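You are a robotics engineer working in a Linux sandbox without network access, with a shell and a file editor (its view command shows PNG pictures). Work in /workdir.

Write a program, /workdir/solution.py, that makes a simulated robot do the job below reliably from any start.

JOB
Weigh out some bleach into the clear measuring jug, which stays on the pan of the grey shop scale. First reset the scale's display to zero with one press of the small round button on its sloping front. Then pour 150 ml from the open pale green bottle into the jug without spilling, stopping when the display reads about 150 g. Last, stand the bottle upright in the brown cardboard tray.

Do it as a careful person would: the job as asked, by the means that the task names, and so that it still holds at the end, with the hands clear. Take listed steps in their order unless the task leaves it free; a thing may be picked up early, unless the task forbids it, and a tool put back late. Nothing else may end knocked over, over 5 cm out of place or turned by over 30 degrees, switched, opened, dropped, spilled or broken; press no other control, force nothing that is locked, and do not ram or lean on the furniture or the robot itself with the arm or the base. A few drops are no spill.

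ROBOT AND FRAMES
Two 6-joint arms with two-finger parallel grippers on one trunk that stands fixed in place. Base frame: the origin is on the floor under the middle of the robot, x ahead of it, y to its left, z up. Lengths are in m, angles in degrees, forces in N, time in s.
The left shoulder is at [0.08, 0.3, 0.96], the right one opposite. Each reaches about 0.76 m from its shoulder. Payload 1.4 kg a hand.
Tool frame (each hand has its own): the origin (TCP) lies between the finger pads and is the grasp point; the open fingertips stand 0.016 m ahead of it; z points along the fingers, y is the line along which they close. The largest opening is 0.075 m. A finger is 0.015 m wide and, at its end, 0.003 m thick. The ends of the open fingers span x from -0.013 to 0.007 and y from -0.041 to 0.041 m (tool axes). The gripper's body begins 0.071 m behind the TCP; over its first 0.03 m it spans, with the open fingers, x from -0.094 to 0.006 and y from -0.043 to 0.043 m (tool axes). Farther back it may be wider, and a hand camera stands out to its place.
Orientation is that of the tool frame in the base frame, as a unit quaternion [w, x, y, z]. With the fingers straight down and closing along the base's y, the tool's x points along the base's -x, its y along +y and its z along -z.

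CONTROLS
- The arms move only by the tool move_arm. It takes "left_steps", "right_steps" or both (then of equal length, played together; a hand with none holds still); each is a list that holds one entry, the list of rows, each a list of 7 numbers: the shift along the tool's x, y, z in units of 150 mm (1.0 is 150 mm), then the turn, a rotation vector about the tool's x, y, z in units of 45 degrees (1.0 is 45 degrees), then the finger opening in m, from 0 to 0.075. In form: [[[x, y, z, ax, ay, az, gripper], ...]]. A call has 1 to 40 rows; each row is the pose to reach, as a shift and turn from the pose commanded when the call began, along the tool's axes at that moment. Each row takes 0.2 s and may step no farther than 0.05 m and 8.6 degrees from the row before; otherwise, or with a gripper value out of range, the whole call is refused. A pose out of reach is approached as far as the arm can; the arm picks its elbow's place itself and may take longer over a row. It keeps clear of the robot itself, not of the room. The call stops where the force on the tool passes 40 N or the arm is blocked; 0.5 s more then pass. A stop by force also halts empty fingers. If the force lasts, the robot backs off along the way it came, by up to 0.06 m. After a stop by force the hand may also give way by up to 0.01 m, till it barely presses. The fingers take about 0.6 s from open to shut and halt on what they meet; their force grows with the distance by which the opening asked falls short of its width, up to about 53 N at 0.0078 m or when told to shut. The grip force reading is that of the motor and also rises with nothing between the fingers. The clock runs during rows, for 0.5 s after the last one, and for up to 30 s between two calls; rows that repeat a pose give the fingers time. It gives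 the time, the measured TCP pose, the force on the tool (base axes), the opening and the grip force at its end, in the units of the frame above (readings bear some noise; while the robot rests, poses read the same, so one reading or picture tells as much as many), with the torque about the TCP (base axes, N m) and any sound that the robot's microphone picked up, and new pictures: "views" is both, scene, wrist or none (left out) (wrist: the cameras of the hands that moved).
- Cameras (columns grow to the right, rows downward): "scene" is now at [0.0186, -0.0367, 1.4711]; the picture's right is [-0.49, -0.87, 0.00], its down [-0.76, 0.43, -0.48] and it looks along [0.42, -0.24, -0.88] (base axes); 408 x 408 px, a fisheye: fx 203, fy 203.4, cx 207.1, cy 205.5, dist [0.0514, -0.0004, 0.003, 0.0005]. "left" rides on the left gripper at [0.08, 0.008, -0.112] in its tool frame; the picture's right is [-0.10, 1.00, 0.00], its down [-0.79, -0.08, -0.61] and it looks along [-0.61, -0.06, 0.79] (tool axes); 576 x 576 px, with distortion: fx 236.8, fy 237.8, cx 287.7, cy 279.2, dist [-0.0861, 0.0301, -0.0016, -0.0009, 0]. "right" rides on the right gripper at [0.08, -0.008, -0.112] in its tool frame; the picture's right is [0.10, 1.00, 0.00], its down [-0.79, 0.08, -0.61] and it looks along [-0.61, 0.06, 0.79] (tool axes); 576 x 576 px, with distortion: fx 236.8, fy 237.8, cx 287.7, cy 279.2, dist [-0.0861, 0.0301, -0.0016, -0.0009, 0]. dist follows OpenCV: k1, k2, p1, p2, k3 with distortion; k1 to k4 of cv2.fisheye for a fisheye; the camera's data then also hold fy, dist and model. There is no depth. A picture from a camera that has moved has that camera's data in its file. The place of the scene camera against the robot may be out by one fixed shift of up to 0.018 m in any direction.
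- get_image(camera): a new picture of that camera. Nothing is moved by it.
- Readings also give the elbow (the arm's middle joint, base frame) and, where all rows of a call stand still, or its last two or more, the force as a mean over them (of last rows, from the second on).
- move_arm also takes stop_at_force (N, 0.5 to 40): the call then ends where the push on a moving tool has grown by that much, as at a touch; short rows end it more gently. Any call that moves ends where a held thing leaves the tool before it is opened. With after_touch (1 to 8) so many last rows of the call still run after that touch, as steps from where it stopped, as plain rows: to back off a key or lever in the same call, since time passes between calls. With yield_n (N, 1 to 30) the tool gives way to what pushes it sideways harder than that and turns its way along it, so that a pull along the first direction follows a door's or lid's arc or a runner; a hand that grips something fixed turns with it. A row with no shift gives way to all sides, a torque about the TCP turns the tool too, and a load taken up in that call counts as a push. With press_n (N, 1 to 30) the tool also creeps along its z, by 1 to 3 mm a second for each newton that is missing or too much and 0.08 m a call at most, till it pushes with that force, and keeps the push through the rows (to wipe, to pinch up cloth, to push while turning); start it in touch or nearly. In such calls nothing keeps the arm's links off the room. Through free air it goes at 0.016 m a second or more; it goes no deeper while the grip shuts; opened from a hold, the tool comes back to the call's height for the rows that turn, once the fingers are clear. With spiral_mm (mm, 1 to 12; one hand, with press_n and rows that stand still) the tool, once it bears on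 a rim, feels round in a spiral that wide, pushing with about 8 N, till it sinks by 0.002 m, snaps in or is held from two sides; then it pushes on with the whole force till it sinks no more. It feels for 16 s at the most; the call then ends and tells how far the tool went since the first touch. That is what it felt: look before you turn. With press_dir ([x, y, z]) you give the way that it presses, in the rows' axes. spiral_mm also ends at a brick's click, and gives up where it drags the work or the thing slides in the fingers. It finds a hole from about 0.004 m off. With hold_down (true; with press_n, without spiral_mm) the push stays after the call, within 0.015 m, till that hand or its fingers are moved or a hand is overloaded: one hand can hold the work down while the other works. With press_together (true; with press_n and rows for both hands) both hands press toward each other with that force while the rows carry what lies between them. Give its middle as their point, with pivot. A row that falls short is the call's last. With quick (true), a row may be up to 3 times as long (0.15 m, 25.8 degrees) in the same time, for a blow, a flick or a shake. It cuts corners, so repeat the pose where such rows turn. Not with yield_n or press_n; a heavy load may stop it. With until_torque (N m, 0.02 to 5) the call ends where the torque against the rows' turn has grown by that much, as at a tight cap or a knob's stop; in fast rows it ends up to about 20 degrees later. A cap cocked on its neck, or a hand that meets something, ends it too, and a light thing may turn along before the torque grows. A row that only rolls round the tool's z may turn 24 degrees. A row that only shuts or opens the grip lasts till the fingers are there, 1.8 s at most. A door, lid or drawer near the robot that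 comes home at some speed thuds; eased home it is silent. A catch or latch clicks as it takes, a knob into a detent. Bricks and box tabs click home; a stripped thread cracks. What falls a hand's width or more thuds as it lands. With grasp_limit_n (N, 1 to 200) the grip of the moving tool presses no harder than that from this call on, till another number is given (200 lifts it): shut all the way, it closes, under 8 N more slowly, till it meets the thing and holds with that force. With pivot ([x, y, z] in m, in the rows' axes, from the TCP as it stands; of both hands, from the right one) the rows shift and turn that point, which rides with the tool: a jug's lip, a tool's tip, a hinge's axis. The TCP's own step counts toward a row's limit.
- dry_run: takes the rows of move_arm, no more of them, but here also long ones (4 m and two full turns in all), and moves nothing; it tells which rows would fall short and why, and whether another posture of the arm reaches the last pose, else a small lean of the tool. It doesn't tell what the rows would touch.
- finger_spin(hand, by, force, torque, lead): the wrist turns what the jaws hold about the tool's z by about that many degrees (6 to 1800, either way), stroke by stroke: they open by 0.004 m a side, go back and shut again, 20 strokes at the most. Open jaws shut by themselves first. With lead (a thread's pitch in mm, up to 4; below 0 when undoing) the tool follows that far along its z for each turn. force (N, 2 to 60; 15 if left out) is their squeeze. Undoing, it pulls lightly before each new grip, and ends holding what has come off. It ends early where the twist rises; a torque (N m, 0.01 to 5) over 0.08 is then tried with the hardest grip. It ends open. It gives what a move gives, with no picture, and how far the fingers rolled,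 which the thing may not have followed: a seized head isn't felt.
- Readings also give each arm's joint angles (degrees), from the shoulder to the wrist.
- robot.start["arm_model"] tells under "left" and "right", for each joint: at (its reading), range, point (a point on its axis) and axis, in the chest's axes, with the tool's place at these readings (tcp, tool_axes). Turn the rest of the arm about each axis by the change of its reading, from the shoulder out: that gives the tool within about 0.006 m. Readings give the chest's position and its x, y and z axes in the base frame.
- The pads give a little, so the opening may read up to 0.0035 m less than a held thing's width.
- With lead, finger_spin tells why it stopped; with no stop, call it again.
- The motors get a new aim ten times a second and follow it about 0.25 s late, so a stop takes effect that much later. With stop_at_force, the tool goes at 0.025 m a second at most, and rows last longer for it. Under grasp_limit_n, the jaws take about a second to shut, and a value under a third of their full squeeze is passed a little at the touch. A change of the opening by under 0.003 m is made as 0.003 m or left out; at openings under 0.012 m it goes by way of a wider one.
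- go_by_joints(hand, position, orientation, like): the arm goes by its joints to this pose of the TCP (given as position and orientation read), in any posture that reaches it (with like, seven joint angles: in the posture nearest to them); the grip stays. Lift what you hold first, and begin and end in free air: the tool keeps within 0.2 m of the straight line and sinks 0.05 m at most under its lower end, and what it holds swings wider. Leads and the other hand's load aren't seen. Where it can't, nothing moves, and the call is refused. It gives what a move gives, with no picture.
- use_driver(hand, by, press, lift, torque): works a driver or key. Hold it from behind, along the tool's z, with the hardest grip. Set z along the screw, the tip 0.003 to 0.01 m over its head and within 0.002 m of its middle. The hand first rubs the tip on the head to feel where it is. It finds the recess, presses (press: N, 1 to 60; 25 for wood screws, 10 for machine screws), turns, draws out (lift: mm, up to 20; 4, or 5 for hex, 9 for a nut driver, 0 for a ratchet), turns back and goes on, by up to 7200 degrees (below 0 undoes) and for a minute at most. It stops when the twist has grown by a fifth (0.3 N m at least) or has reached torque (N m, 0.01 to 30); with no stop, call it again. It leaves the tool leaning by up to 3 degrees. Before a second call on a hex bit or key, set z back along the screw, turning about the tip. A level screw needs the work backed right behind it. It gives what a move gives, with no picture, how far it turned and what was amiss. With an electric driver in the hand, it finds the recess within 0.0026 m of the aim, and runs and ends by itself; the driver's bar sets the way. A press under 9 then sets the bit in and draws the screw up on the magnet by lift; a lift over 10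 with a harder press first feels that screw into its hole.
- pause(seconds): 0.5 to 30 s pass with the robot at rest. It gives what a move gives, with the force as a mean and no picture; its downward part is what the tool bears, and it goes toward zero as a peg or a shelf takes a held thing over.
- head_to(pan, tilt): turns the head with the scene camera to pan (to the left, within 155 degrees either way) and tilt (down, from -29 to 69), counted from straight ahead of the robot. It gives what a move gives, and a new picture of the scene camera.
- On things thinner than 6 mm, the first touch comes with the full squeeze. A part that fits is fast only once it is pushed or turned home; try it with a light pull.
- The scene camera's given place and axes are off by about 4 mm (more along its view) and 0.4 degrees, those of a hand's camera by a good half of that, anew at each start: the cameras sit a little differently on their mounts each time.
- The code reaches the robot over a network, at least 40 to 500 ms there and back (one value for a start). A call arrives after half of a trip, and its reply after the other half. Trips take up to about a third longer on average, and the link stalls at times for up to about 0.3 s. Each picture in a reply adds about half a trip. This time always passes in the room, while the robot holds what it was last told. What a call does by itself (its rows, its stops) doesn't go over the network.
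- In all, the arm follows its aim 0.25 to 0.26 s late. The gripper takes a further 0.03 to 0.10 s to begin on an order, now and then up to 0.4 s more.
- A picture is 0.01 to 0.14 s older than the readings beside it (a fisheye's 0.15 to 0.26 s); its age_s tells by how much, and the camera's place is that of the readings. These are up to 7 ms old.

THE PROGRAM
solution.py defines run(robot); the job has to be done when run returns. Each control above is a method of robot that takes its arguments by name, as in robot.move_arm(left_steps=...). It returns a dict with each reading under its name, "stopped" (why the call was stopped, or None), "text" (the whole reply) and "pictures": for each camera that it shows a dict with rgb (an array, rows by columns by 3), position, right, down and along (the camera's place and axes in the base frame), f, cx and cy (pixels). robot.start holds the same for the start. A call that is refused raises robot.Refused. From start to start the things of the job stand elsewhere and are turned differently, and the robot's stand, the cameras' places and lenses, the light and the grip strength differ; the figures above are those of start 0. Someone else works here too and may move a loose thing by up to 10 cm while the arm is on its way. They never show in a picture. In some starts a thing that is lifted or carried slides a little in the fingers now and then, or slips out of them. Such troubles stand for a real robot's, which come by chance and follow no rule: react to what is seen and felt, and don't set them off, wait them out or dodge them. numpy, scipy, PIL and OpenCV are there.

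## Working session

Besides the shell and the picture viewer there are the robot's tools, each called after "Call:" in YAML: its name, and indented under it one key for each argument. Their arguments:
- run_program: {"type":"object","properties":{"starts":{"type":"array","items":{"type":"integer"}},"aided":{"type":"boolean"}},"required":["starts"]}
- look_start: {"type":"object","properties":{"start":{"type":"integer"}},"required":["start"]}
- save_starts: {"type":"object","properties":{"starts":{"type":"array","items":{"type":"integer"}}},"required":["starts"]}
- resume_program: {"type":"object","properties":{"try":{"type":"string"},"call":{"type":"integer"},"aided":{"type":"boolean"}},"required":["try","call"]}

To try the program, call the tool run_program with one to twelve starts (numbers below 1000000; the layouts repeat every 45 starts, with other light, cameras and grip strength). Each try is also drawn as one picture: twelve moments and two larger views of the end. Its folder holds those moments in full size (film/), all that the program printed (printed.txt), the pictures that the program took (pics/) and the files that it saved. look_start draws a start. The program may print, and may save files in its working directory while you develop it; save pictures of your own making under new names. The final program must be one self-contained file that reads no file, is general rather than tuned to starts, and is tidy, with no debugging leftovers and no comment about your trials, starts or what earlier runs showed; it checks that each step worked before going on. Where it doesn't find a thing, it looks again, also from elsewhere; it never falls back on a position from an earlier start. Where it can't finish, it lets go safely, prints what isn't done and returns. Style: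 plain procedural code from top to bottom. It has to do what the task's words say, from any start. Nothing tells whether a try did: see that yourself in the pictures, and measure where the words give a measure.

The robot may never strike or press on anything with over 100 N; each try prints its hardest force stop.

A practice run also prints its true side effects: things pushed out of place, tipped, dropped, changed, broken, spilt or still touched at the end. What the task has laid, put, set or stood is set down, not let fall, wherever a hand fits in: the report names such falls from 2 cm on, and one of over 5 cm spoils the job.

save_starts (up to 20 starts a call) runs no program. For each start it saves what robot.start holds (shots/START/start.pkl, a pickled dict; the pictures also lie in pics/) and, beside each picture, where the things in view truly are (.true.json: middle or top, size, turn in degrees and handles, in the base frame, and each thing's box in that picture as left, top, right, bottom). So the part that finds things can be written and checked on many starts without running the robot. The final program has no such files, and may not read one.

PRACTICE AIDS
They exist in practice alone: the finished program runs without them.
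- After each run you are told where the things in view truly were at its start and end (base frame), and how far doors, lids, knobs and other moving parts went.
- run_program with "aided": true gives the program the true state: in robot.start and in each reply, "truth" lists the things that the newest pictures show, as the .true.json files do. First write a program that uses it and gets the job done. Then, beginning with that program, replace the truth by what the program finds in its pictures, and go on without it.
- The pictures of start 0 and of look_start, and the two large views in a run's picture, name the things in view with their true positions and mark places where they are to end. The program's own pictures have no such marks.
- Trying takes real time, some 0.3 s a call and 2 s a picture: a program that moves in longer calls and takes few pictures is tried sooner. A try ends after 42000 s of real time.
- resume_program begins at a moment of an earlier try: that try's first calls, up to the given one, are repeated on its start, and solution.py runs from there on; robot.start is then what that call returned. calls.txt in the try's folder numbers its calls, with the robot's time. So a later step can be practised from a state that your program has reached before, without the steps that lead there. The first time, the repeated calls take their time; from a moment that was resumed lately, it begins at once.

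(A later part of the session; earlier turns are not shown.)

```bash
cd /workdir && cat src/d_display.py src/e_motion.py src/f_steps.py
```

```text
# The scale's display

def lettering(grams):
    """A picture of the display's text for a weight."""
    sheet = np.array([[" .+#".index(mark) / 3 for mark in row] for row in GLYPHS], np.float32)
    text = np.hstack([sheet[:, 10 * int(digit):10 * int(digit) + 10] for digit in str(grams)] + [sheet[:, 100:]])
    return cv2.GaussianBlur(np.kron(np.pad(text, 3), np.ones((2, 2), np.float32)), (0, 0), 2.2)


def standard(text):
    """A picture of bright text, brought to one place, size and slope."""
    m = cv2.moments(np.clip(text - 0.25 * text.max(), 0, None))
    slope = m["mu11"] / m["mu20"]
    width, height = np.sqrt(np.array([m["mu20"], m["mu02"] - slope * m["mu11"]]) / m["m00"])
    x, y = np.meshgrid(width * np.linspace(-2.0, 2.0, 72), height * np.linspace(-2.4, 2.6, 24))
    return sample(text, np.dstack([m["m10"] / m["m00"] + x, m["m01"] / m["m00"] + y + slope * x]))


def mismatch(text, model):
    """The part of the text that the model leaves unexplained, though it may be warped and blurred a little."""
    (down, right), (y, x) = np.gradient(model), np.indices(model.shape)
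    terms = [model, model ** 2, np.ones_like(model), np.gradient(down, axis=0), np.gradient(right, axis=1),
             right, x * right, y * right, x * x * right, down, x * down, y * down]
    left_over = np.linalg.lstsq(np.reshape(terms, (len(terms), -1)).T, text.ravel(), rcond=None)[1]
    return left_over.sum() / (text.size * text.var())


def display_text(pic, scale):
    """The glowing text as it looks from straight ahead, or None."""
    digits = find_digits(pic)
    if digits is None:
        return None
    face = grid([0.0], np.linspace(0.07, -0.07, 168), np.linspace(0.03, -0.03, 72)).reshape(168, 72, 3)
    pixels = project(aimed(pic, scale + DIGITS, digits), scale + DIGITS + face.swapaxes(0, 1))
    rgb = balanced(pic, 0.5)
    glow = sample(cv2.GaussianBlur(rgb[..., 1] - 0.5 * (rgb[..., 0] + rgb[..., 2]), (0, 0), 1.5), pixels)
    return sample(rgb[..., 1], pixels) * np.clip(6 * glow / glow.max() - 1.2, 0, 1)


def read_display(pic, scale, weights=WEIGHTS):
    """Which of the weights the display shows, or None where that can't be made out."""
    text = display_text(pic, scale)
    if text is None:
        return None
    text = standard(text)
    errors = np.array([mismatch(text, standard(lettering(grams))) for grams in weights])
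    note("display", weights[np.argsort(errors)[:2]], np.sort(errors)[:2].round(3))  #dev
    return int(weights[np.argmin(errors)]) if errors.min() < 0.12 else None


# Moving the arms

def pose_of(reply, hand):
    w, x, y, z = reply[hand + "_orientation"]
    return np.array(reply[hand + "_position"], float), Rotation.from_quat([x, y, z, w]).as_matrix()


def command(robot, hand, position, axes, speed=0.16, spin=35.0, rest=0, views="none"):
    """Ease the commanded pose to a new one, at a top speed in m/s and a top spin in degrees/s."""
    start, start_axes = aim[hand]
    shift, rotation = (position - start) @ start_axes, turn_of(start_axes.T @ axes)
    seconds = 1.5 * max(np.linalg.norm(shift) / speed, np.linalg.norm(rotation) / spin)
    count = int(np.clip(np.ceil(seconds / 0.2), 1, 40 - rest))
    parts = np.minimum(np.arange(1, count + rest + 1) / count, 1)
    rows = np.outer(parts ** 2 * (3 - 2 * parts), np.r_[shift / 0.15, rotation / 45]).tolist()
    reply = robot.move_arm(**{hand + "_steps": [[row + [opening[hand]] for row in rows]]}, views=views)
    trace(reply, hand, position, axes)  #dev
    trouble = reply["stopped"] or next((key for key in reply if "out of reach" in key), None)
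    if trouble:
        aim[hand], allowance[hand] = pose_of(reply, hand), np.zeros(6)
        raise RuntimeError(f"the {hand} arm stopped: {trouble}")
    aim[hand] = position, axes
    return reply


def go(robot, hand, position, axes, **options):
    """Move to a pose with the hand's present allowance, cut back to what the arm reaches."""
    axes = turn(allowance[hand][3:]) @ axes
    wrist = position + allowance[hand][:3] + axes @ WRIST - ARM_BASE[hand]
    stretch = wrist - 0.02 * unit(wrist * [1, 1, 0])
    allowance[hand] = allowance[hand] - np.r_[unit(stretch) * max(np.linalg.norm(stretch) - REACH, 0), 0, 0, 0]
    if np.linalg.norm(stretch) > REACH: note("CLAMP", np.linalg.norm(stretch) - REACH)  #dev
    return command(robot, hand, position + allowance[hand][:3], axes, **options)


def shortfall(reply, hand, position, axes):
    reached, reached_axes = pose_of(reply, hand)
    return np.r_[position - reached, turn_of(axes @ reached_axes.T)]


def settle(robot, hand, position, axes, tolerance=0.005, **options):
    """Move to a pose, and correct the allowance till the readings agree with that pose."""
    reply = go(robot, hand, position, axes, **options)
    for _ in range(3):
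        short = shortfall(reply, hand, position, axes)
        if np.linalg.norm(short[:3]) < tolerance and np.linalg.norm(short[3:]) < 1.5:
            break
        allowance[hand] = allowance[hand] + 0.9 * short
        reply = go(robot, hand, position, axes, speed=0.05)
    return reply


def carry(robot, hand, position, axes, speed=0.12):
    """Take the held bottle to a pose, and note the way."""
    route[hand].append((position, axes))
    reply = settle(robot, hand, position, axes, tolerance=0.01, speed=speed, spin=22.0)
    if not holds_bottle(reply, hand):
        raise RuntimeError("the bottle has left the fingers")
    return reply


def holds_bottle(reply, hand):
    return reply[hand + "_width"] > 0.012


def see_slide(robot, hand):
    position, axes = pose_of(robot.pause(seconds=0.5), hand)
    slide = slide_in_hand(look(robot, hand), position, axes)
    note("SLIDE", hand, round(slide, 3))  #dev
    return slide


def check_grip(robot, hand):
    if see_slide(robot, hand) > MOST_SLIDE:
        raise RuntimeError("the bottle has slid in the fingers")


def set_fingers(robot, hand, width):
    opening[hand] = width
    return command(robot, hand, *aim[hand], rest=4)


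def rest_arm(robot, hand):
    position, azimuth, pitch = REST[hand]
    allowance[hand] = np.zeros(6)
    go(robot, hand, np.array(position), tool_axes(azimuth, pitch))


def look(robot, camera):
    return robot.get_image(camera=camera)["pictures"][camera]


def look_around(robot, find, name):
    """Find a thing with the scene camera, turning the head where the first look fails."""
    for pan, tilt in ((0, 45), (15, 38), (-20, 50), (0, 30)):
        found = find(robot.head_to(pan=pan, tilt=tilt)["pictures"]["scene"])
        if found is not None:
            return found
    raise RuntimeError(f"{name} is not to be seen")


# Zeroing the scale

def watch_scale(robot, scale, raised=0.0):
    """Hold the left hand's camera where it sees the display and the jug, both clear of its fingers."""
    position, axes = scale + [-0.12, 0.17, 0.39 + raised], tool_axes(-35, 12)
    go(robot, "left", position, axes)
    pic = look(robot, "left")
    digits = find_digits(pic)
    if digits is not None:
        wanted = ray(pic, np.array([pic["cx"], pic["cy"] - 65]))
        swing = turn(np.clip(np.degrees(np.cross(wanted, ray(pic, digits))), -6, 6))
        note("watch swing", turn_of(swing))  #dev
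        go(robot, "left", pic["position"] + swing @ (position - pic["position"]), swing @ axes, rest=2)


def weigh(robot, scale):
    """The grams on the display once they stand still."""
    for raised in (-0.015, 0.01, None):
        last = None
        for _ in range(4):
            robot.pause(seconds=1.5)
            grams = read_display(look(robot, "left"), scale)
            if grams is not None and grams == last:
                return grams
            last = grams
        if raised is not None:
            watch_scale(robot, scale, raised)
    raise RuntimeError("the display can't be read")


def press_button(robot, scale):
    """Bring the right hand's shut fingertips onto the button and press till it clicks."""
    axes = tool_axes(15, 52)
    way, button = axes[:, 2], scale + BUTTON
    opening["right"] = 0.0

    def hand_at(gap):
        return button - gap * way - axes @ FINGERTIP

    for aside in (0.0, -0.04, 0.04):
        settle(robot, "right", hand_at(0.09) + aside * LEFT, axes, tolerance=0.01)
        found = find_button(look(robot, "right"), button, 0.055)
        if found is not None:
            break
    else:
        raise RuntimeError("the scale's button is not to be seen")
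    for gap in (0.045, 0.018):
        button = button if found is None else found
        settle(robot, "right", hand_at(gap), axes, tolerance=0.003, speed=0.08)
        found = find_button(look(robot, "right"), button, 0.015)
    button = button if found is None else found
    for gap in np.arange(0.009, -0.04, -0.003):
        reply = go(robot, "right", hand_at(gap), axes)
        if "click" in reply.get("heard", ""):
            break
        short = shortfall(reply, "right", hand_at(gap), axes)[:3]
        if gap > 0:
            allowance["right"][:3] += 0.7 * (short - (short @ way) * way)
    note("BUTTON error", button - scale - BUTTON, "gap", gap)  #dev
    go(robot, "right", hand_at(0.08), axes, speed=0.1)
    opening["right"] = OPEN
    rest_arm(robot, "right")


def zero_scale(robot, scale):
    """Press the button. It is pressed again only where the display shows that the press did not take."""
    watch_scale(robot, scale)
    for _ in range(3):
        press_button(robot, scale)
        if weigh(robot, scale) == 0 or weigh(robot, scale) == 0:
            return
    raise RuntimeError("the display does not go to zero")


# Taking the bottle and setting it down

def take_bottle(robot, hand, waist):
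    """Close in on the bottle under the hand's camera, grip its waist and lift it a little."""
    azimuth, distance = bearing(hand, waist)
    level = tool_axes(azimuth, np.interp(distance, [0.71, 0.76], [GRASP_PITCH, 5]))
    forward, upright, search = turn(azimuth * UP) @ AHEAD, np.eye(3), 0.045
    standoff = waist - 0.14 * forward + 0.045 * UP, tool_axes(azimuth, 24)
    reply = settle(robot, hand, *standoff, tolerance=0.01)
    for gap in (0.09, 0.055, 0.025, -0.004, -0.004, -0.004):
        waist, fitted, share = fit_bottle(look(robot, hand), waist, upright, search)
        note("bottle", waist, fitted[:, 2], round(share, 2), ((waist - pose_of(reply, hand)[0]) @ pose_of(reply, hand)[1] * 1000).round())  #dev
        if share < (0.55 if gap > 0.05 else 0.3):
            go(robot, hand, *standoff, speed=0.08)
            raise RuntimeError("the bottle is not where it stood")
        if gap > 0:
            upright = turn(np.degrees(np.cross(UP, fitted[:, 2])))
        position, axes, search = waist - gap * upright @ forward, upright @ level, 0.016
        if gap < 0 and np.linalg.norm(shortfall(reply, hand, position, axes)[:3]) < 0.006:
            break
        reply = settle(robot, hand, position, axes, speed=0.08)
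    reply = set_fingers(robot, hand, 0.0)
    note("GRIP", hand, reply[hand + "_width"])  #dev
    route[hand] = [(pose_of(reply, hand)[0], axes)]
    if reply[hand + "_width"] < 0.045:
        raise RuntimeError("the fingers have missed the bottle's waist")
    allowance[hand] = allowance[hand] + np.r_[0.04 * UP, -5 * axes[:, 1]]
    nearer = np.interp(distance, [0.69, 0.73], [0, 0.015]) * forward
    carry(robot, hand, route[hand][0][0] + 0.035 * UP - nearer, axes, speed=0.05)
    check_grip(robot, hand)


def lower_bottle(robot, hand, position, axes):
    """Lower the held bottle, straight toward this place of the hand, till it stands. Gives the hand's place."""
    loaded, height, load = allowance[hand], aim[hand][0][2], 1.0
    for _ in range(30):
        height -= 0.008
        allowance[hand] = load * loaded
        allowance[hand][2] = height - position[2]
        reached = pose_of(go(robot, hand, position, axes, speed=0.05), hand)[0]
        load = np.clip((height - reached[2]) / max(loaded[2], 0.015), 0, 1)
        if reached[2] - height > 0.013:
            allowance[hand] = np.zeros(6)
            note("STALL", hand, reached - position)  #dev
            return reached
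    raise RuntimeError("the bottle finds nothing to stand on")


def let_go(robot, hand, position, axes):
    """Open the fingers and draw back from the standing bottle, raising the low camera first."""
    go(robot, hand, position - 0.004 * UP, axes, speed=0.05)
    set_fingers(robot, hand, OPEN)
    route.pop(hand)
    backward, raised = -unit(axes[:, 2] * [1, 1, 0]), axes @ turn(10 * LEFT)
    go(robot, hand, position + 0.025 * backward + 0.005 * UP, raised, speed=0.05, spin=15.0)
    go(robot, hand, position + 0.07 * backward + 0.025 * UP, raised, speed=0.08)
    go(robot, hand, position + 0.12 * backward + 0.09 * UP, raised)


def put_back(robot):
    """Stand the bottle, if it is still held, where it was taken from; else open the hand and draw it back."""
    for hand in list(route):
        position, axes = route[hand][0]
        reply = robot.pause(seconds=0.5)
        if holds_bottle(reply, hand):
            if hand == "right":
                rest_arm(robot, "left")
            raised = max(see_slide(robot, hand), 0) * UP
            for place, turned in route[hand][-2:0:-1]:
                settle(robot, hand, place + raised, turned, tolerance=0.01, speed=0.1, spin=22.0)
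            position = lower_bottle(robot, hand, position + raised, axes)
        else:
            (position, axes), allowance[hand] = pose_of(reply, hand), np.zeros(6)
        let_go(robot, hand, position, axes)


def move_bottle_nearer(robot, scale, waist):
    """Carry the bottle in the left hand to the counter's front beside the scale, and stand it there."""
    position, axes = route["left"][0]
    spot = position + (scale + [-0.14, 0.217, WAIST] - waist) * [1, 1, 0]
    spot[2] = max(position[2], waist[2])
    swung = turn((bearing("left", spot)[0] - bearing("left", position)[0]) * UP) @ axes
    carry(robot, "left", np.r_[position[0] - 0.015, max(position[1], spot[1] + 0.01), spot[2] + 0.035], axes)
    carry(robot, "left", spot + 0.035 * UP, swung)
    let_go(robot, "left", lower_bottle(robot, "left", spot, swung), swung)
```

```bash
cd /workdir && cat src/g_pour.py src/h_tray.py src/z_run.py; cat build.py dev/devtools.py dev/lib.py dev/edit.py; cat tmp/t25.py
```

```text
# Pouring

def pouring_pose(rim, roll, swing=0.0):
    """The right hand's pose beside a jug's rim, rolled about its wrist's axis and swung away about the arm's base."""
    azimuth, distance = bearing("right", rim)
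    axes = tool_axes(azimuth - 5, np.interp(distance, [0.62, 0.69], [2, -5]), -roll)
    position = rim + turn((azimuth - 5) * UP) @ [0.012, -0.055, 0.095] - axes @ ROLL_AXIS
    return ARM_BASE["right"] + turn(-swing * UP) @ (position - ARM_BASE["right"]), turn(-swing * UP) @ axes


def see_mouth(robot, scale, rim, guess, axes):
    """The middles of the jug's rim and of the bottle's mouth, as the scene camera places them."""
    for pan, raised in ((0, None), (-8, 0.01), (8, -0.015), (0, 0.02)):
        if raised is not None:
            watch_scale(robot, scale, raised)
        scene, side = robot.head_to(pan=pan, tilt=45)["pictures"]["scene"], look(robot, "left")
        found = find_jug(scene, scale)
        if found is not None and (rim is None or np.linalg.norm(found - rim) > 0.015):
            rim = found
        camera = None if rim is None else true_camera(side, scale, rim)
        mouth = None if camera is None else find_mouth({**side, **camera}, scene, guess, axes)
        if mouth is not None:
            return rim, mouth
    raise RuntimeError("the jug or the bottle's mouth is not to be seen")


def bring_over_jug(robot, scale):
    """Carry the bottle round the scale's front and bring its mouth over the jug under the cameras.

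    Gives the place of the rim in terms of the right arm's readings, and the error of these readings.
    """
    position, axes = route["right"][0]
    carry(robot, "right", position + [-0.03, 0, 0.12], axes)
    check_grip(robot, "right")
    for aside in (-0.02, -0.2):
        place = scale + [-0.21, aside, 0.29]
        carry(robot, "right", place, tool_axes(bearing("right", place)[0], 12))
    watch_scale(robot, scale)
    rim, error, target = None, np.zeros(3), scale + JUG_RIM
    for swing in (13, 6, 0, 0, 0, 0):
        reply = carry(robot, "right", *pouring_pose(target, SAFE_ROLL, swing), speed=0.08)
        check_grip(robot, "right")
        mouth, axes = held_bottle(*pose_of(reply, "right"))
        rim, seen = see_mouth(robot, scale, rim, mouth + error, axes)
        error, miss = seen - mouth, seen - held_bottle(*pouring_pose(rim, SAFE_ROLL, swing))[0]
        note("ALIGN", swing, "error", error, "miss", miss, "mouth-rim", seen - rim, true_mouth(robot, reply))  #dev
        if swing == 0 and np.linalg.norm(miss[:2]) < 0.01 and -0.008 < miss[2] < 0.025:
            return target, error
        target = rim - error
    raise RuntimeError("the bottle's mouth does not come over the jug")


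def fetch_bottle(robot, scale):
    """Get the bottle over the jug in the right hand. Where that can't reach, the left hand first stands it nearer."""
    for _ in range(10):
        rest_arm(robot, "left")
        waist = look_around(robot, lambda pic: find_standing_bottle(pic, scale), "the standing bottle")
        note("WAIST", waist - scale)  #dev
        hand = "left" if waist[0] > scale[0] - 0.12 or bearing("right", waist)[1] > 0.735 else "right"
        try:
            take_bottle(robot, hand, waist)
            if hand == "right":
                return bring_over_jug(robot, scale)
            move_bottle_nearer(robot, scale, waist)
        except RuntimeError as trouble:
            print(f"Taking the bottle anew, since {trouble}.")
            put_back(robot)
            rest_arm(robot, hand)
    raise RuntimeError("the bottle could not be brought over the jug")


def pour_once(robot, scale, rim, grams, roll):
    """Tilt the bottle under the display's lead, ever more slowly, and back as the weight nears its mark.

    Gives the roll at which it stopped.
    """
    times, weights, unread, step = [], [], 0, 0.0
    while roll < FULL_ROLL and unread < 2:
        roll += step
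        reply = go(robot, "right", *pouring_pose(rim, roll), spin=20.0)
        shown = read_display(look(robot, "left"), scale, WEIGHTS[(WEIGHTS >= grams - 5) & (WEIGHTS <= grams + 50)])
        unread, step = (unread + 1 if shown is None else 0), 0.0
        if shown is None:
            continue
        grams = shown
        times.append(reply["time"])
        weights.append(grams)
        if len(times) < 2:
            continue
        period = times[-1] - times[-2]
        recent = max(3, round(4 / period))
        rate, now = np.polyfit(np.array(times[-recent:]) - times[-1], weights[-recent:], 1)
        note("POUR t", times[-1], "roll", round(roll, 2), "g", grams, "rate", round(rate, 1), "now", round(now, 1))  #dev
        if grams >= WANTED or now + rate * (0.2 + period / 2) >= WANTED:
            break
        wanted_rate = np.clip((WANTED - now) / (5 + 2 * period), 2 / max(period, 1), 12)
        step = 1.8 if grams == 0 else np.clip((1.6 * wanted_rate - 0.6 * rate) * period / GRAMS_PER_DEGREE, -1, 1.2)
    go(robot, "right", *pouring_pose(rim, roll - 15), spin=40.0)
    return roll


def weigh_out(robot, scale, rim):
    """Pour, and top up, till the display stands at the wanted weight. Gives what it shows."""
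    grams, roll = weigh(robot, scale), SAFE_ROLL + 8
    for _ in range(5):
        if grams >= WANTED or roll >= FULL_ROLL:
            break
        roll = pour_once(robot, scale, rim, grams, roll) - 2.5
        grams = weigh(robot, scale)
        note("WEIGHED", grams, true_mouth(robot, None))  #dev
    return grams


# Putting the bottle away

def spot_in_tray(scale, tray):
    """The place for the bottle's foot, and the hand's azimuth, that keep the bottle and the camera off the walls."""
    middle, axes = tray
    best, choice = -np.inf, None
    for along, aside, swing in grid(np.linspace(-0.09, 0.09, 13), [-0.025, 0, 0.025], np.linspace(-30, 30, 7)):
        spot = middle + axes @ [along, aside, 0]
        azimuth, distance = bearing("right", spot)
        camera = spot - 0.14 * turn((azimuth + swing) * UP) @ AHEAD
        score = (3 * min(-beyond(tray, spot), 0.09) + min(abs(beyond(tray, camera)), 0.05) - 0.0003 * abs(swing)
                 - 10 * max(distance + 0.0012 * abs(swing) - 0.7, 0) - 5 * max(max(spot[1], camera[1]) - scale[1] + 0.24, 0))
        if score > best:
            best, choice = score, (spot, azimuth + swing)
    return choice


def stand_in_tray(robot, scale, error):
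    """Stand the bottle in the tray, and give the tray. error is that of the right arm's readings."""
    for _ in range(4):
        carry(robot, "right", np.array([0.6, -0.5, 1.14]), tool_axes(-20, GRASP_PITCH - 4))
        tray = look_around(robot, lambda pic: find_tray(pic, scale), "the tray")
        foot, azimuth = spot_in_tray(scale, tray)
        axes = tool_axes(azimuth, GRASP_PITCH)
        position = foot + (WAIST + see_slide(robot, "right")) * UP - error
        above = position + 0.11 * UP, axes
        carry(robot, "right", *above)
        if tray_has_moved(look(robot, "scene"), scale, tray):
            continue
        carry(robot, "right", position + 0.045 * UP, axes, speed=0.06)
        see_slide(robot, "right")  #dev
        if not tray_has_moved(look(robot, "scene"), scale, tray):
            loaded, reached = allowance["right"], lower_bottle(robot, "right", position, axes)
            if reached[2] < position[2] + 0.035:
                let_go(robot, "right", reached, axes)
                return tray
            allowance["right"] = loaded
        carry(robot, "right", *above, speed=0.06)
    raise RuntimeError("the bottle finds no place in the tray")


def check_tray(robot, scale, tray):
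    """Take the arms away, and see that the bottle stands within the tray's walls."""
    go(robot, "right", np.array([0.38, -0.5, 1.1]), tool_axes(-32, 30))
    rest_arm(robot, "left")
    waist = look_around(robot, lambda pic: find_standing_bottle(pic, scale), "the standing bottle")
    note("INSIDE", round(-beyond(tray, waist), 3))  #dev
    if beyond(tray, waist) > -0.015:
        raise RuntimeError("the bottle stands outside of the tray")


def run(robot):
    begin(robot)  #dev
    for hand in ("left", "right"):
        aim[hand], opening[hand], allowance[hand] = pose_of(robot.start, hand), OPEN, np.zeros(6)
    route.clear()
    to_do = ["zeroing the scale", "weighing out the bleach", "standing the bottle in the tray"]
    try:
        rest_arm(robot, "left")
        scale = look_around(robot, find_scale, "the scale")
        zero_scale(robot, scale)
        to_do.remove("zeroing the scale")

        rim, error = fetch_bottle(robot, scale)
        grams = weigh_out(robot, scale, rim)
        print(f"The display shows {grams} g.")
        if abs(grams - WANTED) <= 5:
            to_do.remove("weighing out the bleach")

        carry(robot, "right", *pouring_pose(rim, SAFE_ROLL))
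        carry(robot, "right", *pouring_pose(rim, SAFE_ROLL, 13), speed=0.08)
        tray = stand_in_tray(robot, scale, error)
        check_tray(robot, scale, tray)
        to_do.remove("standing the bottle in the tray")
    except (RuntimeError, robot.Refused) as trouble:
        print(f"Stopping, since {trouble}.")
        try:
            put_back(robot)
        except (RuntimeError, robot.Refused) as trouble:
            print(f"The bottle could not be put back, since {trouble}.")
    print("Not done: " + ", ".join(to_do) + "." if to_do else "The job is done.")
    finish()  #dev
import glob,sys
final='final' in sys.argv
exp=[a for a in sys.argv[1:] if a.endswith('.py')]
text=''
for f in sorted(glob.glob('/workdir/src/*.py')):
    if f.endswith('z_run.py') and not final: text+=open('/workdir/dev/devtools.py').read()
    text+=open(exp[0] if exp and f.endswith('z_run.py') else f).read()
if final: text=''.join(l for l in text.splitlines(True) if not l.rstrip().endswith('#dev'))
open('/workdir/solution.py','w').write(text)
compile(text,'solution.py','exec'); print(len(text.splitlines()),'lines')
import json as _json
np.set_printoptions(precision=3, suppress=True, linewidth=200)
_seen, _last, _log = {}, {}, []
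_calls = [0]
def note(*a):
    line = " ".join(str(x) for x in a)
    _log.append(line)
    with open("log.txt", "a") as f: f.write(line + "\n")
def _truth(reply):
    for t in reply.get("truth") or []:
        if "centre" not in t: continue
        _last[t["name"]] = t
        state = np.r_[t["centre"], t.get("tilt", 0) / 1000]
        if t["name"] not in _seen or np.abs(state - _seen[t["name"]]).max() > 0.0025:
            _seen[t["name"]] = state
            note("   TRUTH", t["name"], t["centre"], "tilt", t.get("tilt"), "yaw", t.get("yaw"), {k: v for k, v in t.items() if k not in ("name", "centre", "tilt", "yaw", "box", "size", "handles")})
def true_mouth(robot, reply):
    return [(n[-6:], t["centre"], t.get("tilt"), t.get("yaw")) for n, t in _last.items() if "bottle" in n or "jug" in n]
def begin(robot):
    _truth(robot.start)
    for name in ("move_arm", "get_image", "head_to", "pause"):
        def wrap(f):
            def g(**k):
                r = f(**k); _calls[0] += 1; _truth(r); return r
            return g
        try: setattr(robot, name, wrap(getattr(robot, name)))
        except Exception as e: print("nowrap", e)
def finish():
    print(" | ".join(l.split(" [(")[0][:40] for l in _log if l.split(" ")[0] in ("GRIP", "WEIGHED", "INSIDE")), "slides", [round(1000 * float(l.split()[2])) for l in _log if l.startswith("SLIDE")])
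def trace(reply, hand, position, axes):
    p, R = pose_of(reply, hand)
    extra = [(k, v) for k, v in reply.items() if "sound" in k or "hear" in k or "reach" in k]
    note(_calls[0], hand[0], "t", reply["time"], "p", p.round(3), "q", reply[hand + "_orientation"], "lag", ((p - position) * 1000).round(0), turn_of(R @ axes.T).round(1),
          "al", (allowance[hand] * [1000, 1000, 1000, 1, 1, 1]).round(0), "F", np.round(reply[hand + "_wrist_force"]), "w", reply[hand + "_width"], reply["stopped"] or "", extra or "")


import glob,sys,json,numpy as np,cv2
np.set_printoptions(precision=4,suppress=True,linewidth=200)
note=print
exec(''.join(open(f).read() for f in sorted(glob.glob('/workdir/src/[a-d]_*.py'))))
def load(path):
    d=json.load(open(path[:-4]+'.json')); d={k:(np.array(v) if isinstance(v,list) else v) for k,v in d.items()}
    d['rgb']=cv2.imread(path)[:,:,::-1].copy(); return d
def truth(s):
    T={}
    for f in glob.glob(f'/workdir/shots/{s%45}/pics/*.true.json'):
        for t in json.load(open(f))['things']: T[t['name']]=t
    sc=np.array(T['shop scale']['centre']); sc[2]=.82
    return sc,T
def sub(path, old, new):
    path='/workdir/src/'+path; s=open(path).read(); assert s.count(old)==1,(path,old,s.count(old)); open(path,'w').write(s.replace(old,new))
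exec(open('dev/lib.py').read())
def toolpose(pic,hand):
    s=1 if hand=='left' else -1
    C=np.array([[-0.10*s,1,0],[-0.79,-0.08*s,-0.61],[-0.61,-0.06*s,0.79]])
    U,_,V=np.linalg.svd(C); C=U@V
    R=camera_axes(pic).T@C
    return pic['position']-R@[.08,.008*s,-.112],R
for d in sorted(glob.glob("runs/01[45]_start*")):
    fs=sorted(glob.glob(f'{d}/pics/*_left.png')+glob.glob(f'{d}/pics/*_right.png')); out=[]
    for f in fs:
        hand='left' if 'left' in f else 'right'
        pic=load(f); g=(greenness(pic)>.1).mean()
        if g<.05 or '000_' in f: continue
        p,R=toolpose(pic,hand)
        out.append(f"{f.split('/')[-1][:5]}:{slide_in_hand(pic,p,R)*1000:.0f}")
    print(d[5:],' '.join(out))
```

```bash
cd /workdir && ls runs/018_start28/pics | grep -v json | tr '\n' ' '; echo; grep -E "SLIDE|TRUTH|GRIP|ALIGN|mouth|neck|WEIGHED|STALL" runs/018_start28/log.txt | cut -c1-220 | head -120
```

```text
000_left.png 000_right.png 000_scene.png 002_scene.png 004_left.png 008_right.png 012_right.png 015_right.png 027_left.png 029_left.png 032_scene.png 034_right.png 037_right.png 040_right.png 042_right.png 045_right.png 051_right.png 054_right.png 062_left.png 069_right.png 070_scene.png 071_left.png 075_right.png 076_scene.png 077_left.png 082_right.png 083_scene.png 084_left.png 087_right.png 088_scene.png 089_left.png 091_left.png 094_left.png 096_left.png 098_left.png 100_left.png 102_left.png 104_left.png 107_left.png 109_left.png 111_left.png 113_left.png 115_left.png 117_left.png 119_left.png 122_left.png 124_left.png 126_left.png 128_left.png 130_left.png 132_left.png 134_left.png 137_left.png 139_left.png 141_left.png 143_left.png 145_left.png 147_left.png 149_left.png 152_left.png 154_left.png 156_left.png 158_left.png 160_left.png 162_left.png 164_left.png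 166_left.png 169_left.png 171_left.png 174_left.png 176_left.png 185_scene.png 187_right.png 189_scene.png 192_right.png 193_scene.png 213_scene.png 
   TRUTH shop scale tare button [0.496, -0.11, 0.884] tilt None yaw None {'moves': 'slides', 'axis': [0.51, 0.0, -0.86], 'now': -0.0, 'shut_open': [0.0, 0.002]}
   TRUTH yellow-stickered bleach bottle [0.509, 0.205, 0.92] tilt 0 yaw 145.0 {'foot_top_z': [0.82, 1.021]}
   TRUTH measuring jug [0.625, -0.05, 0.997] tilt 0 yaw 0.0 {'foot_top_z': [0.925, 1.07]}
   TRUTH bleach tray [0.727, -0.402, 0.85] tilt 0 yaw -110.0 {'foot_top_z': [0.82, 0.88]}
   TRUTH shop scale [0.64, -0.05, 1.03] tilt 0 yaw -90.0 {'foot_top_z': [0.82, 1.24]}
   TRUTH bleach cap [0.8, 0.22, 0.83] tilt 0 yaw 0.0 {'foot_top_z': [0.82, 0.84]}
GRIP right 0.059
   TRUTH yellow-stickered bleach bottle [0.501, 0.198, 0.927] tilt 4 yaw 145.0 {'foot_top_z': [0.824, 1.03]}
   TRUTH yellow-stickered bleach bottle [0.509, 0.207, 0.957] tilt 0 yaw 145.0 {'foot_top_z': [0.856, 1.058]}
SLIDE right 0.003
   TRUTH yellow-stickered bleach bottle [0.483, 0.214, 1.037] tilt 1 yaw 146.0 {'foot_top_z': [0.936, 1.138]}
SLIDE right 0.003
   TRUTH yellow-stickered bleach bottle [0.409, -0.075, 1.13] tilt 11 yaw 130.0 {'foot_top_z': [1.023, 1.237]}
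   TRUTH yellow-stickered bleach bottle [0.403, -0.086, 1.103] tilt 10 yaw 130.0 {'foot_top_z': [0.996, 1.21]}
   TRUTH yellow-stickered bleach bottle [0.403, -0.262, 1.112] tilt 10 yaw 104.0 {'foot_top_z': [1.006, 1.219]}
   TRUTH yellow-stickered bleach bottle [0.402, -0.265, 1.105] tilt 10 yaw 105.0 {'foot_top_z': [0.999, 1.212]}
   TRUTH yellow-stickered bleach bottle [0.649, -0.29, 1.118] tilt 48 yaw 108.0 {'foot_top_z': [1.021, 1.214]}
   TRUTH yellow-stickered bleach bottle [0.65, -0.292, 1.131] tilt 50 yaw 108.0 {'foot_top_z': [1.036, 1.227]}
SLIDE right 0.005
mouth [-0.049 -0.027  0.008] 0.31 0.86
neck [-0.005  0.011  0.009] 0.67
ALIGN 13 error [-0.054 -0.016  0.008] miss [-0.054 -0.017  0.004] mouth-rim [-0.022 -0.172  0.13 ] [('bottle', [0.65, -0.292, 1.131], 50, 108.0), ('ng jug', [0.625, -0.05, 0.997], 0, 0.0)]
   TRUTH yellow-stickered bleach bottle [0.706, -0.214, 1.123] tilt 53 yaw 110.0 {'foot_top_z': [1.029, 1.218]}
SLIDE right 0.005
mouth [ 0.003  0.002 -0.002] 0.27 0.89
neck [ 0.012 -0.019  0.005] 0.62
ALIGN 6 error [-0.039 -0.032  0.006] miss [ 0.019 -0.025 -0.008] mouth-rim [ 0.036 -0.11   0.119] [('bottle', [0.706, -0.214, 1.123], 53, 110.0), ('ng jug', [0.625, -0.05, 0.997], 0, 0.0)]
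   TRUTH yellow-stickered bleach bottle [0.687, -0.125, 1.117] tilt 53 yaw 120.0 {'foot_top_z': [1.024, 1.21]}
   TRUTH yellow-stickered bleach bottle [0.679, -0.123, 1.129] tilt 53 yaw 119.0 {'foot_top_z': [1.035, 1.223]}
SLIDE right 0.005
mouth [0.008 0.006 0.002] 0.3 0.95
neck [ 0.006 -0.008 -0.003] 0.7
ALIGN 0 error [-0.024 -0.034  0.008] miss [ 0.015 -0.002  0.001] mouth-rim [ 0.013 -0.028  0.127] [('bottle', [0.679, -0.123, 1.129], 53, 119.0), ('ng jug', [0.625, -0.05, 0.997], 0, 0.0)]
   TRUTH yellow-stickered bleach bottle [0.664, -0.122, 1.125] tilt 52 yaw 121.0 {'foot_top_z': [1.031, 1.219]}
SLIDE right 0.005
mouth [0.004 0.003 0.   ] 0.3 0.97
neck [ 0.002 -0.003 -0.008] 0.74
ALIGN 0 error [-0.018 -0.035  0.008] miss [ 0.007 -0.001 -0.002] mouth-rim [ 0.005 -0.027  0.124] [('bottle', [0.664, -0.122, 1.125], 52, 121.0), ('ng jug', [0.625, -0.05, 0.997], 0, 0.0)]
   TRUTH yellow-stickered bleach bottle [0.665, -0.126, 1.131] tilt 59 yaw 123.0 {'foot_top_z': [1.046, 1.217]}
   TRUTH yellow-stickered bleach bottle [0.666, -0.128, 1.135] tilt 62 yaw 124.0 {'foot_top_z': [1.053, 1.216]}
   TRUTH yellow-stickered bleach bottle [0.666, -0.129, 1.137] tilt 65 yaw 126.0 {'foot_top_z': [1.061, 1.214]}
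   TRUTH yellow-stickered bleach bottle [0.667, -0.131, 1.142] tilt 68 yaw 128.0 {'foot_top_z': [1.071, 1.212]}
   TRUTH yellow-stickered bleach bottle [0.668, -0.132, 1.145] tilt 72 yaw 131.0 {'foot_top_z': [1.08, 1.21]}
   TRUTH yellow-stickered bleach bottle [0.668, -0.134, 1.149] tilt 75 yaw 136.0 {'foot_top_z': [1.088, 1.21]}
   TRUTH yellow-stickered bleach bottle [0.668, -0.134, 1.154] tilt 78 yaw 143.0 {'foot_top_z': [1.098, 1.21]}
   TRUTH yellow-stickered bleach bottle [0.669, -0.135, 1.158] tilt 80 yaw 147.0 {'foot_top_z': [1.105, 1.211]}
   TRUTH yellow-stickered bleach bottle [0.669, -0.135, 1.162] tilt 84 yaw 163.0 {'foot_top_z': [1.114, 1.211]}
   TRUTH yellow-stickered bleach bottle [0.669, -0.136, 1.165] tilt 86 yaw 177.0 {'foot_top_z': [1.12, 1.211]}
   TRUTH yellow-stickered bleach bottle [0.669, -0.136, 1.168] tilt 88 yaw -164.0 {'foot_top_z': [1.125, 1.21]}
   TRUTH yellow-stickered bleach bottle [0.669, -0.136, 1.172] tilt 88 yaw -156.0 {'foot_top_z': [1.131, 1.213]}
   TRUTH yellow-stickered bleach bottle [0.669, -0.136, 1.176] tilt 90 yaw -138.0 {'foot_top_z': [1.138, 1.214]}
   TRUTH yellow-stickered bleach bottle [0.669, -0.136, 1.179] tilt 91 yaw -130.0 {'foot_top_z': [1.139, 1.218]}
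   TRUTH yellow-stickered bleach bottle [0.669, -0.136, 1.184] tilt 92 yaw -112.0 {'foot_top_z': [1.142, 1.227]}
   TRUTH yellow-stickered bleach bottle [0.669, -0.133, 1.171] tilt 79 yaw 128.0 {'foot_top_z': [1.117, 1.224]}
WEIGHED 150 [('bottle', [0.669, -0.133, 1.171], 79, 128.0), ('ng jug', [0.625, -0.05, 0.997], 0, 0.0)]
   TRUTH yellow-stickered bleach bottle [0.663, -0.12, 1.147] tilt 54 yaw 117.0 {'foot_top_z': [1.054, 1.241]}
   TRUTH yellow-stickered bleach bottle [0.661, -0.119, 1.133] tilt 52 yaw 120.0 {'foot_top_z': [1.038, 1.227]}
   TRUTH yellow-stickered bleach bottle [0.682, -0.26, 1.13] tilt 51 yaw 107.0 {'foot_top_z': [1.033, 1.226]}
   TRUTH yellow-stickered bleach bottle [0.574, -0.498, 1.138] tilt 11 yaw 79.0 {'foot_top_z': [1.032, 1.243]}
   TRUTH yellow-stickered bleach bottle [0.574, -0.501, 1.141] tilt 12 yaw 79.0 {'foot_top_z': [1.034, 1.248]}
   TRUTH yellow-stickered bleach bottle [0.576, -0.502, 1.135] tilt 11 yaw 78.0 {'foot_top_z': [1.028, 1.242]}
SLIDE right 0.005
   TRUTH yellow-stickered bleach bottle [0.689, -0.436, 1.031] tilt 9 yaw 84.0 {'foot_top_z': [0.924, 1.138]}
   TRUTH yellow-stickered bleach bottle [0.69, -0.436, 0.974] tilt 10 yaw 84.0 {'foot_top_z': [0.867, 1.081]}
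SLIDE right 0.007
   TRUTH yellow-stickered bleach bottle [0.69, -0.436, 0.967] tilt 10 yaw 84.0 {'foot_top_z': [0.86, 1.074]}
   TRUTH yellow-stickered bleach bottle [0.689, -0.436, 0.96] tilt 9 yaw 84.0 {'foot_top_z': [0.853, 1.067]}
   TRUTH yellow-stickered bleach bottle [0.688, -0.435, 0.952] tilt 9 yaw 84.0 {'foot_top_z': [0.845, 1.058]}
   TRUTH yellow-stickered bleach bottle [0.689, -0.436, 0.942] tilt 9 yaw 84.0 {'foot_top_z': [0.836, 1.049]}
   TRUTH yellow-stickered bleach bottle [0.688, -0.435, 0.936] tilt 9 yaw 84.0 {'foot_top_z': [0.829, 1.042]}
   TRUTH yellow-stickered bleach bottle [0.688, -0.435, 0.928] tilt 9 yaw 84.0 {'foot_top_z': [0.821, 1.034]}
   TRUTH yellow-stickered bleach bottle [0.691, -0.436, 0.927] tilt 10 yaw 84.0 {'foot_top_z': [0.82, 1.034]}
STALL right [ 0.001 -0.002  0.004]
   TRUTH yellow-stickered bleach bottle [0.71, -0.443, 0.925] tilt 1 yaw 85.0 {'foot_top_z': [0.824, 1.026]}
   TRUTH yellow-stickered bleach bottle [0.707, -0.444, 0.924] tilt 0 yaw 80.0 {'foot_top_z': [0.824, 1.025]}
```

```bash
cd /workdir && cat dev/inhand.py dev/mouth.py dev/mont.py; python3 dev/inhand.py 018
```

```text
# bottle relative to the read hand while held: python3 dev/inhand.py RUN [start]
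exec(open('/workdir/dev/lib.py').read())
import re,ast
for d in sorted(glob.glob(f'/workdir/runs/{sys.argv[1]}_start{sys.argv[2] if len(sys.argv)>2 else "*"}')):
    s=int(d.split('start')[1]); b=None; hand=None; others={}; pre=[]; rel=[]; ws=[]; maxF=0
    for l in open(d+'/log.txt').read().splitlines():
        m=re.match(r'\s+TRUTH (.*?) (\[.*?\]) tilt (\S+) yaw (\S+)',l)
        if m and 'bottle' in m[1]:
            b=(np.array(ast.literal_eval(m[2])),float(m[3]),float(m[4]))
            if hand is None: pre.append((b[0].tolist(),b[1]))
        elif m: others.setdefault(m[1],[]).append(m[2])
        if l.startswith('GRIP'): hand=l.split()[1][0]
        if l.startswith('STALL'): rel.append(b and b[1])
        m=re.match(r'\d+ ([lr]) t (\S+) p \[(.*?)\] q (\[.*?\]).* F \[(.*?)\] w (\S+)(.*)',l)
        if m:
            if m[1]==hand and float(m[6])>.073: hand=None
            if m[1]==hand: ws.append(float(m[6]))
            if m[7].strip() and 'click' not in m[7]: print('   !!',l[:20],m[7])
    print(s,'lean at release',rel,'width',min(ws),max(ws),'moved others',{k:v for k,v in others.items() if len(v)>1},'free',pre)
# true mouth relative to the true rim, from aided logs: python3 dev/mouth.py RUN
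exec(open('/workdir/dev/lib.py').read())
import re,ast
for d in sorted(glob.glob(f'/workdir/runs/{sys.argv[1]}_start*')):
    s=int(d.split('start')[1]); sc,T=truth(s); rim=sc+JUG_RIM
    lines=open(d+'/log.txt').read().splitlines()
    b=None; Rh=None; Rin=None; gripped=False; out=[]; n=0; poured=[]
    def solve():
        def f(x):
            R=turn(np.r_[x,0])@Rh@Rin
            return [np.degrees(np.arccos(R[2,2]))-b[1],((np.degrees(np.arctan2(R[1,0],R[0,0]))-b[2]+180)%360-180),x[0]*.03,x[1]*.03]
        x=least_squares(f,[0,0]).x; R=turn(np.r_[x,0])@Rh@Rin
        return (b[0]+.1005*R[:,2]-rim),x
    for l in lines:
        m=re.match(r'\s+TRUTH yellow\S+ bleach bottle (\[.*?\]) tilt (\S+) yaw (\S+)',l)
        if m: b=(np.array(ast.literal_eval(m[1])),float(m[2]),float(m[3]))
        m=re.match(r'\d+ r t \S+ p \[(.*?)\] q (\[.*?\])',l)
        if m:
            w,x,y,z=ast.literal_eval(m[2]); Rh=Rotation.from_quat([x,y,z,w]).as_matrix()
            if gripped and Rin is None and b[0][2]>.935: Rin=Rh.T@turn(b[2]*UP)
        if l.startswith('GRIP right'): gripped=True; Rin=None
        if l.startswith('ALIGN'):
            seen=np.array(re.search(r'mouth-rim \[(.*?)\]',l)[1].split(),float)
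            t=ast.literal_eval(l[l.index('[('):])[0]; b=(np.array(t[1]),t[2],t[3]); tm,x=solve()
            out=[f'seen {seen*1000} true {(tm*1000).round()} E {x.round(0)}']
        if l.startswith('POUR') and ' g 0 ' not in l: poured.append((solve()[0]*1000).round())
    print(s,*out,'| pouring',poured[0] if poured else '',poured[-1] if poured else '')
import sys,cv2,numpy as np
# usage: mont.py out cols scale files...  (wrist pictures are turned upright)
out,cols,sc=sys.argv[1],int(sys.argv[2]),float(sys.argv[3]); ims=[]
for f in sys.argv[4:]:
    im=cv2.imread(f)
    if f.endswith(('left.png','right.png')): im=im[::-1,::-1].copy()
    s=int(576*sc); im=cv2.resize(im,(s,s),interpolation=cv2.INTER_CUBIC if s>im.shape[0] else cv2.INTER_AREA)
    cv2.putText(im,f.split('/')[-1][:-4]+' '+(f.split('/')[1] if f.count('/')>1 else ''),(3,14),0,.45,(0,255,255),1); ims.append(im)
while len(ims)%cols: ims.append(ims[0]*0)
cv2.imwrite(out,np.vstack([np.hstack(ims[i:i+cols]) for i in range(0,len(ims),cols)]))
14 lean at release [0.0, 1.0] width 0.0606 0.0614 moved others {} free [([0.578, 0.193, 0.92], 0.0)]
18 lean at release [1.0, 2.0] width 0.0597 0.0603 moved others {} free [([0.502, 0.318, 0.92], 0.0), ([0.507, 0.224, 0.92], 0.0)]
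28 lean at release [10.0] width 0.0573 0.059 moved others {} free [([0.509, 0.205, 0.92], 0.0), ([0.707, -0.444, 0.924], 0.0)]
34 lean at release [0.0, 5.0] width 0.0591 0.0604 moved others {} free [([0.539, 0.333, 0.92], 0.0)]
43 lean at release [0.0, 2.0] width 0.0603 0.0611 moved others {} free [([0.6, 0.303, 0.92], 0.0), ([0.501, 0.22, 0.921], 0.0)]
8 lean at release [0.0, 1.0, 4.0] width 0.0592 0.0611 moved others {} free [([0.641, 0.303, 0.92], 0.0)]
```

```bash
cd /workdir && P=runs/018_start28/pics; python3 dev/mont.py tmp/a.png 3 0.8 $P/045_right.png $P/051_right.png $P/054_right.png $P/069_right.png $P/087_right.png $P/187_right.png $P/089_left.png $P/154_left.png $P/166_left.png
```

```text
(no output)
```

View /workdir/tmp/a.png

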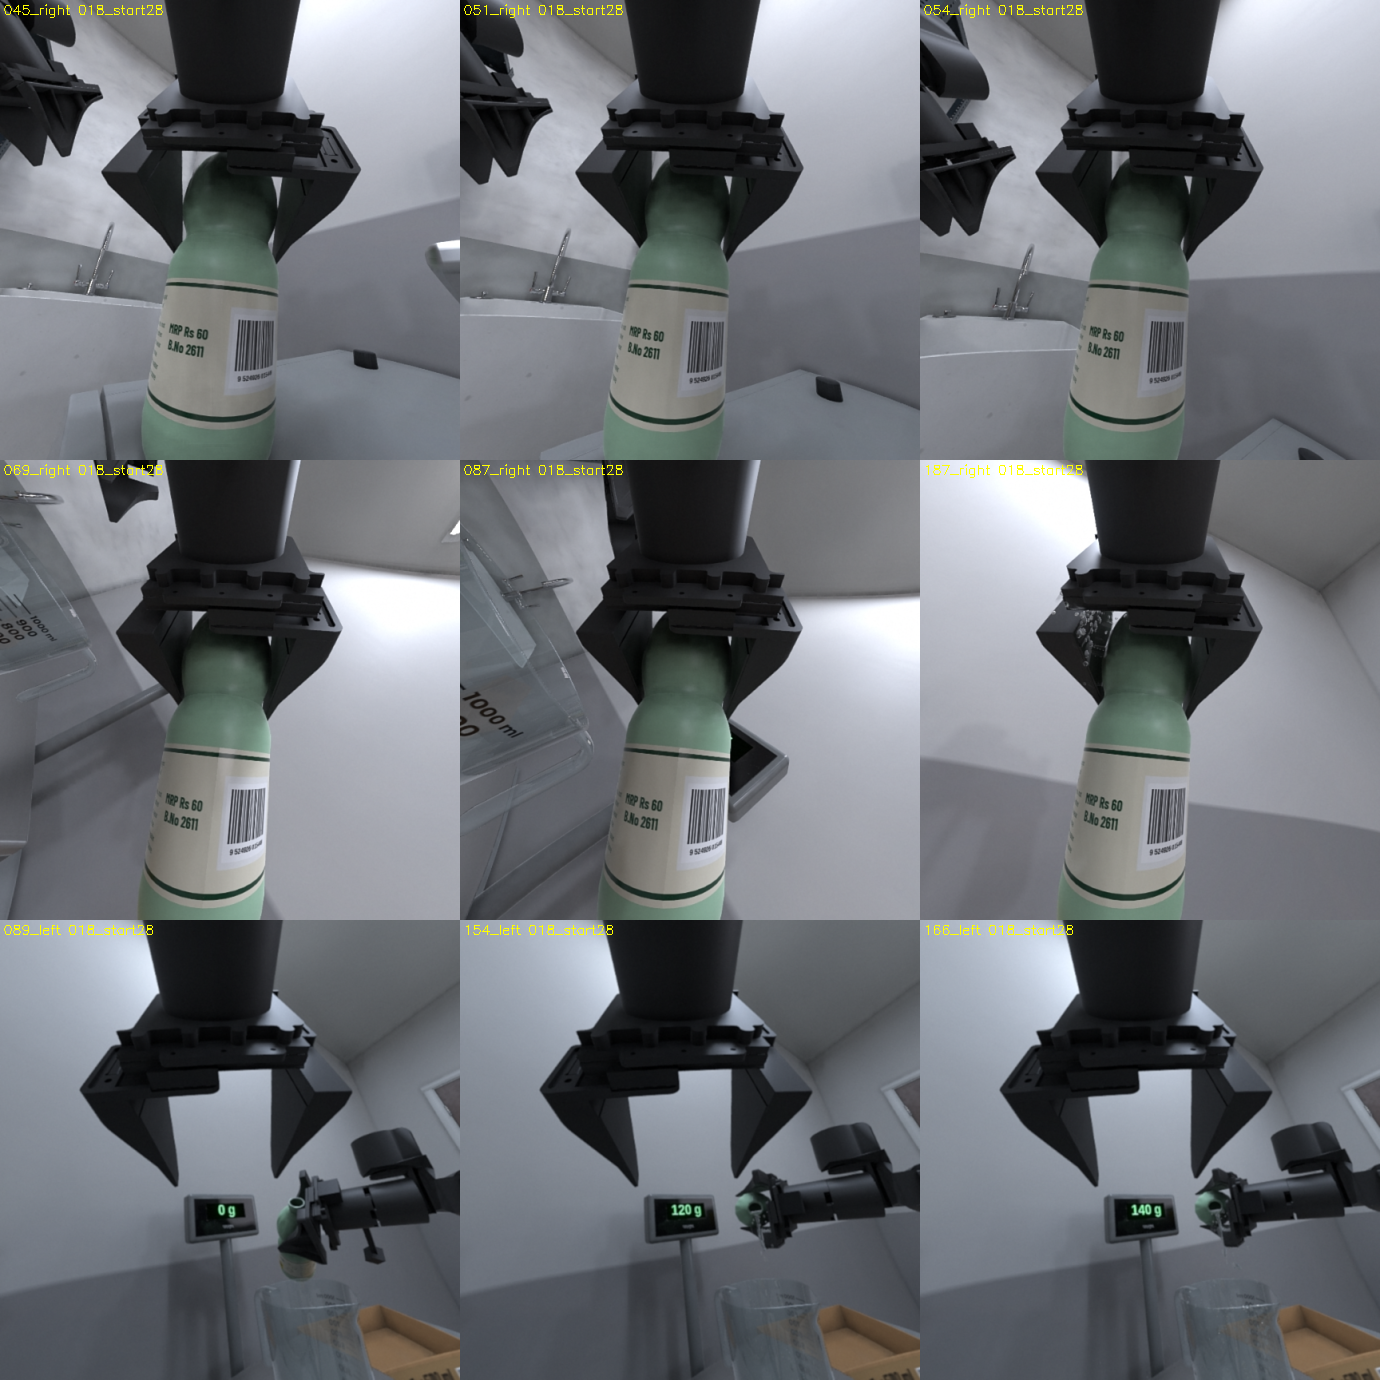

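```bash
cd /workdir && cat > tmp/t30.py <<'E'
import glob,cv2,numpy as np
ims=[]
for d in sorted(glob.glob('runs/01[378]_start*')+glob.glob('runs/014_start*')):
    fs=sorted(glob.glob(d+'/pics/*_right.png'))
    if not fs: continue
    f=fs[-1]; n=int(f.split('/')[-1][:3])
    if n<100: continue
    im=cv2.imread(f)[::-1,::-1][130:380,120:460].copy()
    im=np.clip((im/255.)**.6*255,0,255).astype(np.uint8)
    cv2.putText(im,f[5:-4].replace('/pics/',' '),(3,14),0,.45,(0,255,255),1); ims.append(im)
while len(ims)%4: ims.append(ims[0]*0)
cv2.imwrite('tmp/a.png',np.vstack([np.hstack(ims[i:i+4]) for i in range(0,len(ims),4)]))
print(len(ims))
E
python3 tmp/t30.py
python3 - <<'E'
import cv2,numpy as np
P='/workdir/runs/018_start28/pics/'
ims=[]
for n in (141,147,154,160,166,171):
    im=cv2.imread(P+f'{n}_left.png')[::-1,::-1][290:500,330:480]
    im=np.clip((im/255.)**.6*255,0,255).astype(np.uint8)
    ims.append(cv2.resize(im,None,fx=3,fy=3,interpolation=cv2.INTER_CUBIC))
cv2.imwrite('/workdir/tmp/b.png',np.vstack([np.hstack(ims[:3]),np.hstack(ims[3:])]))
E
```

```text
20
```

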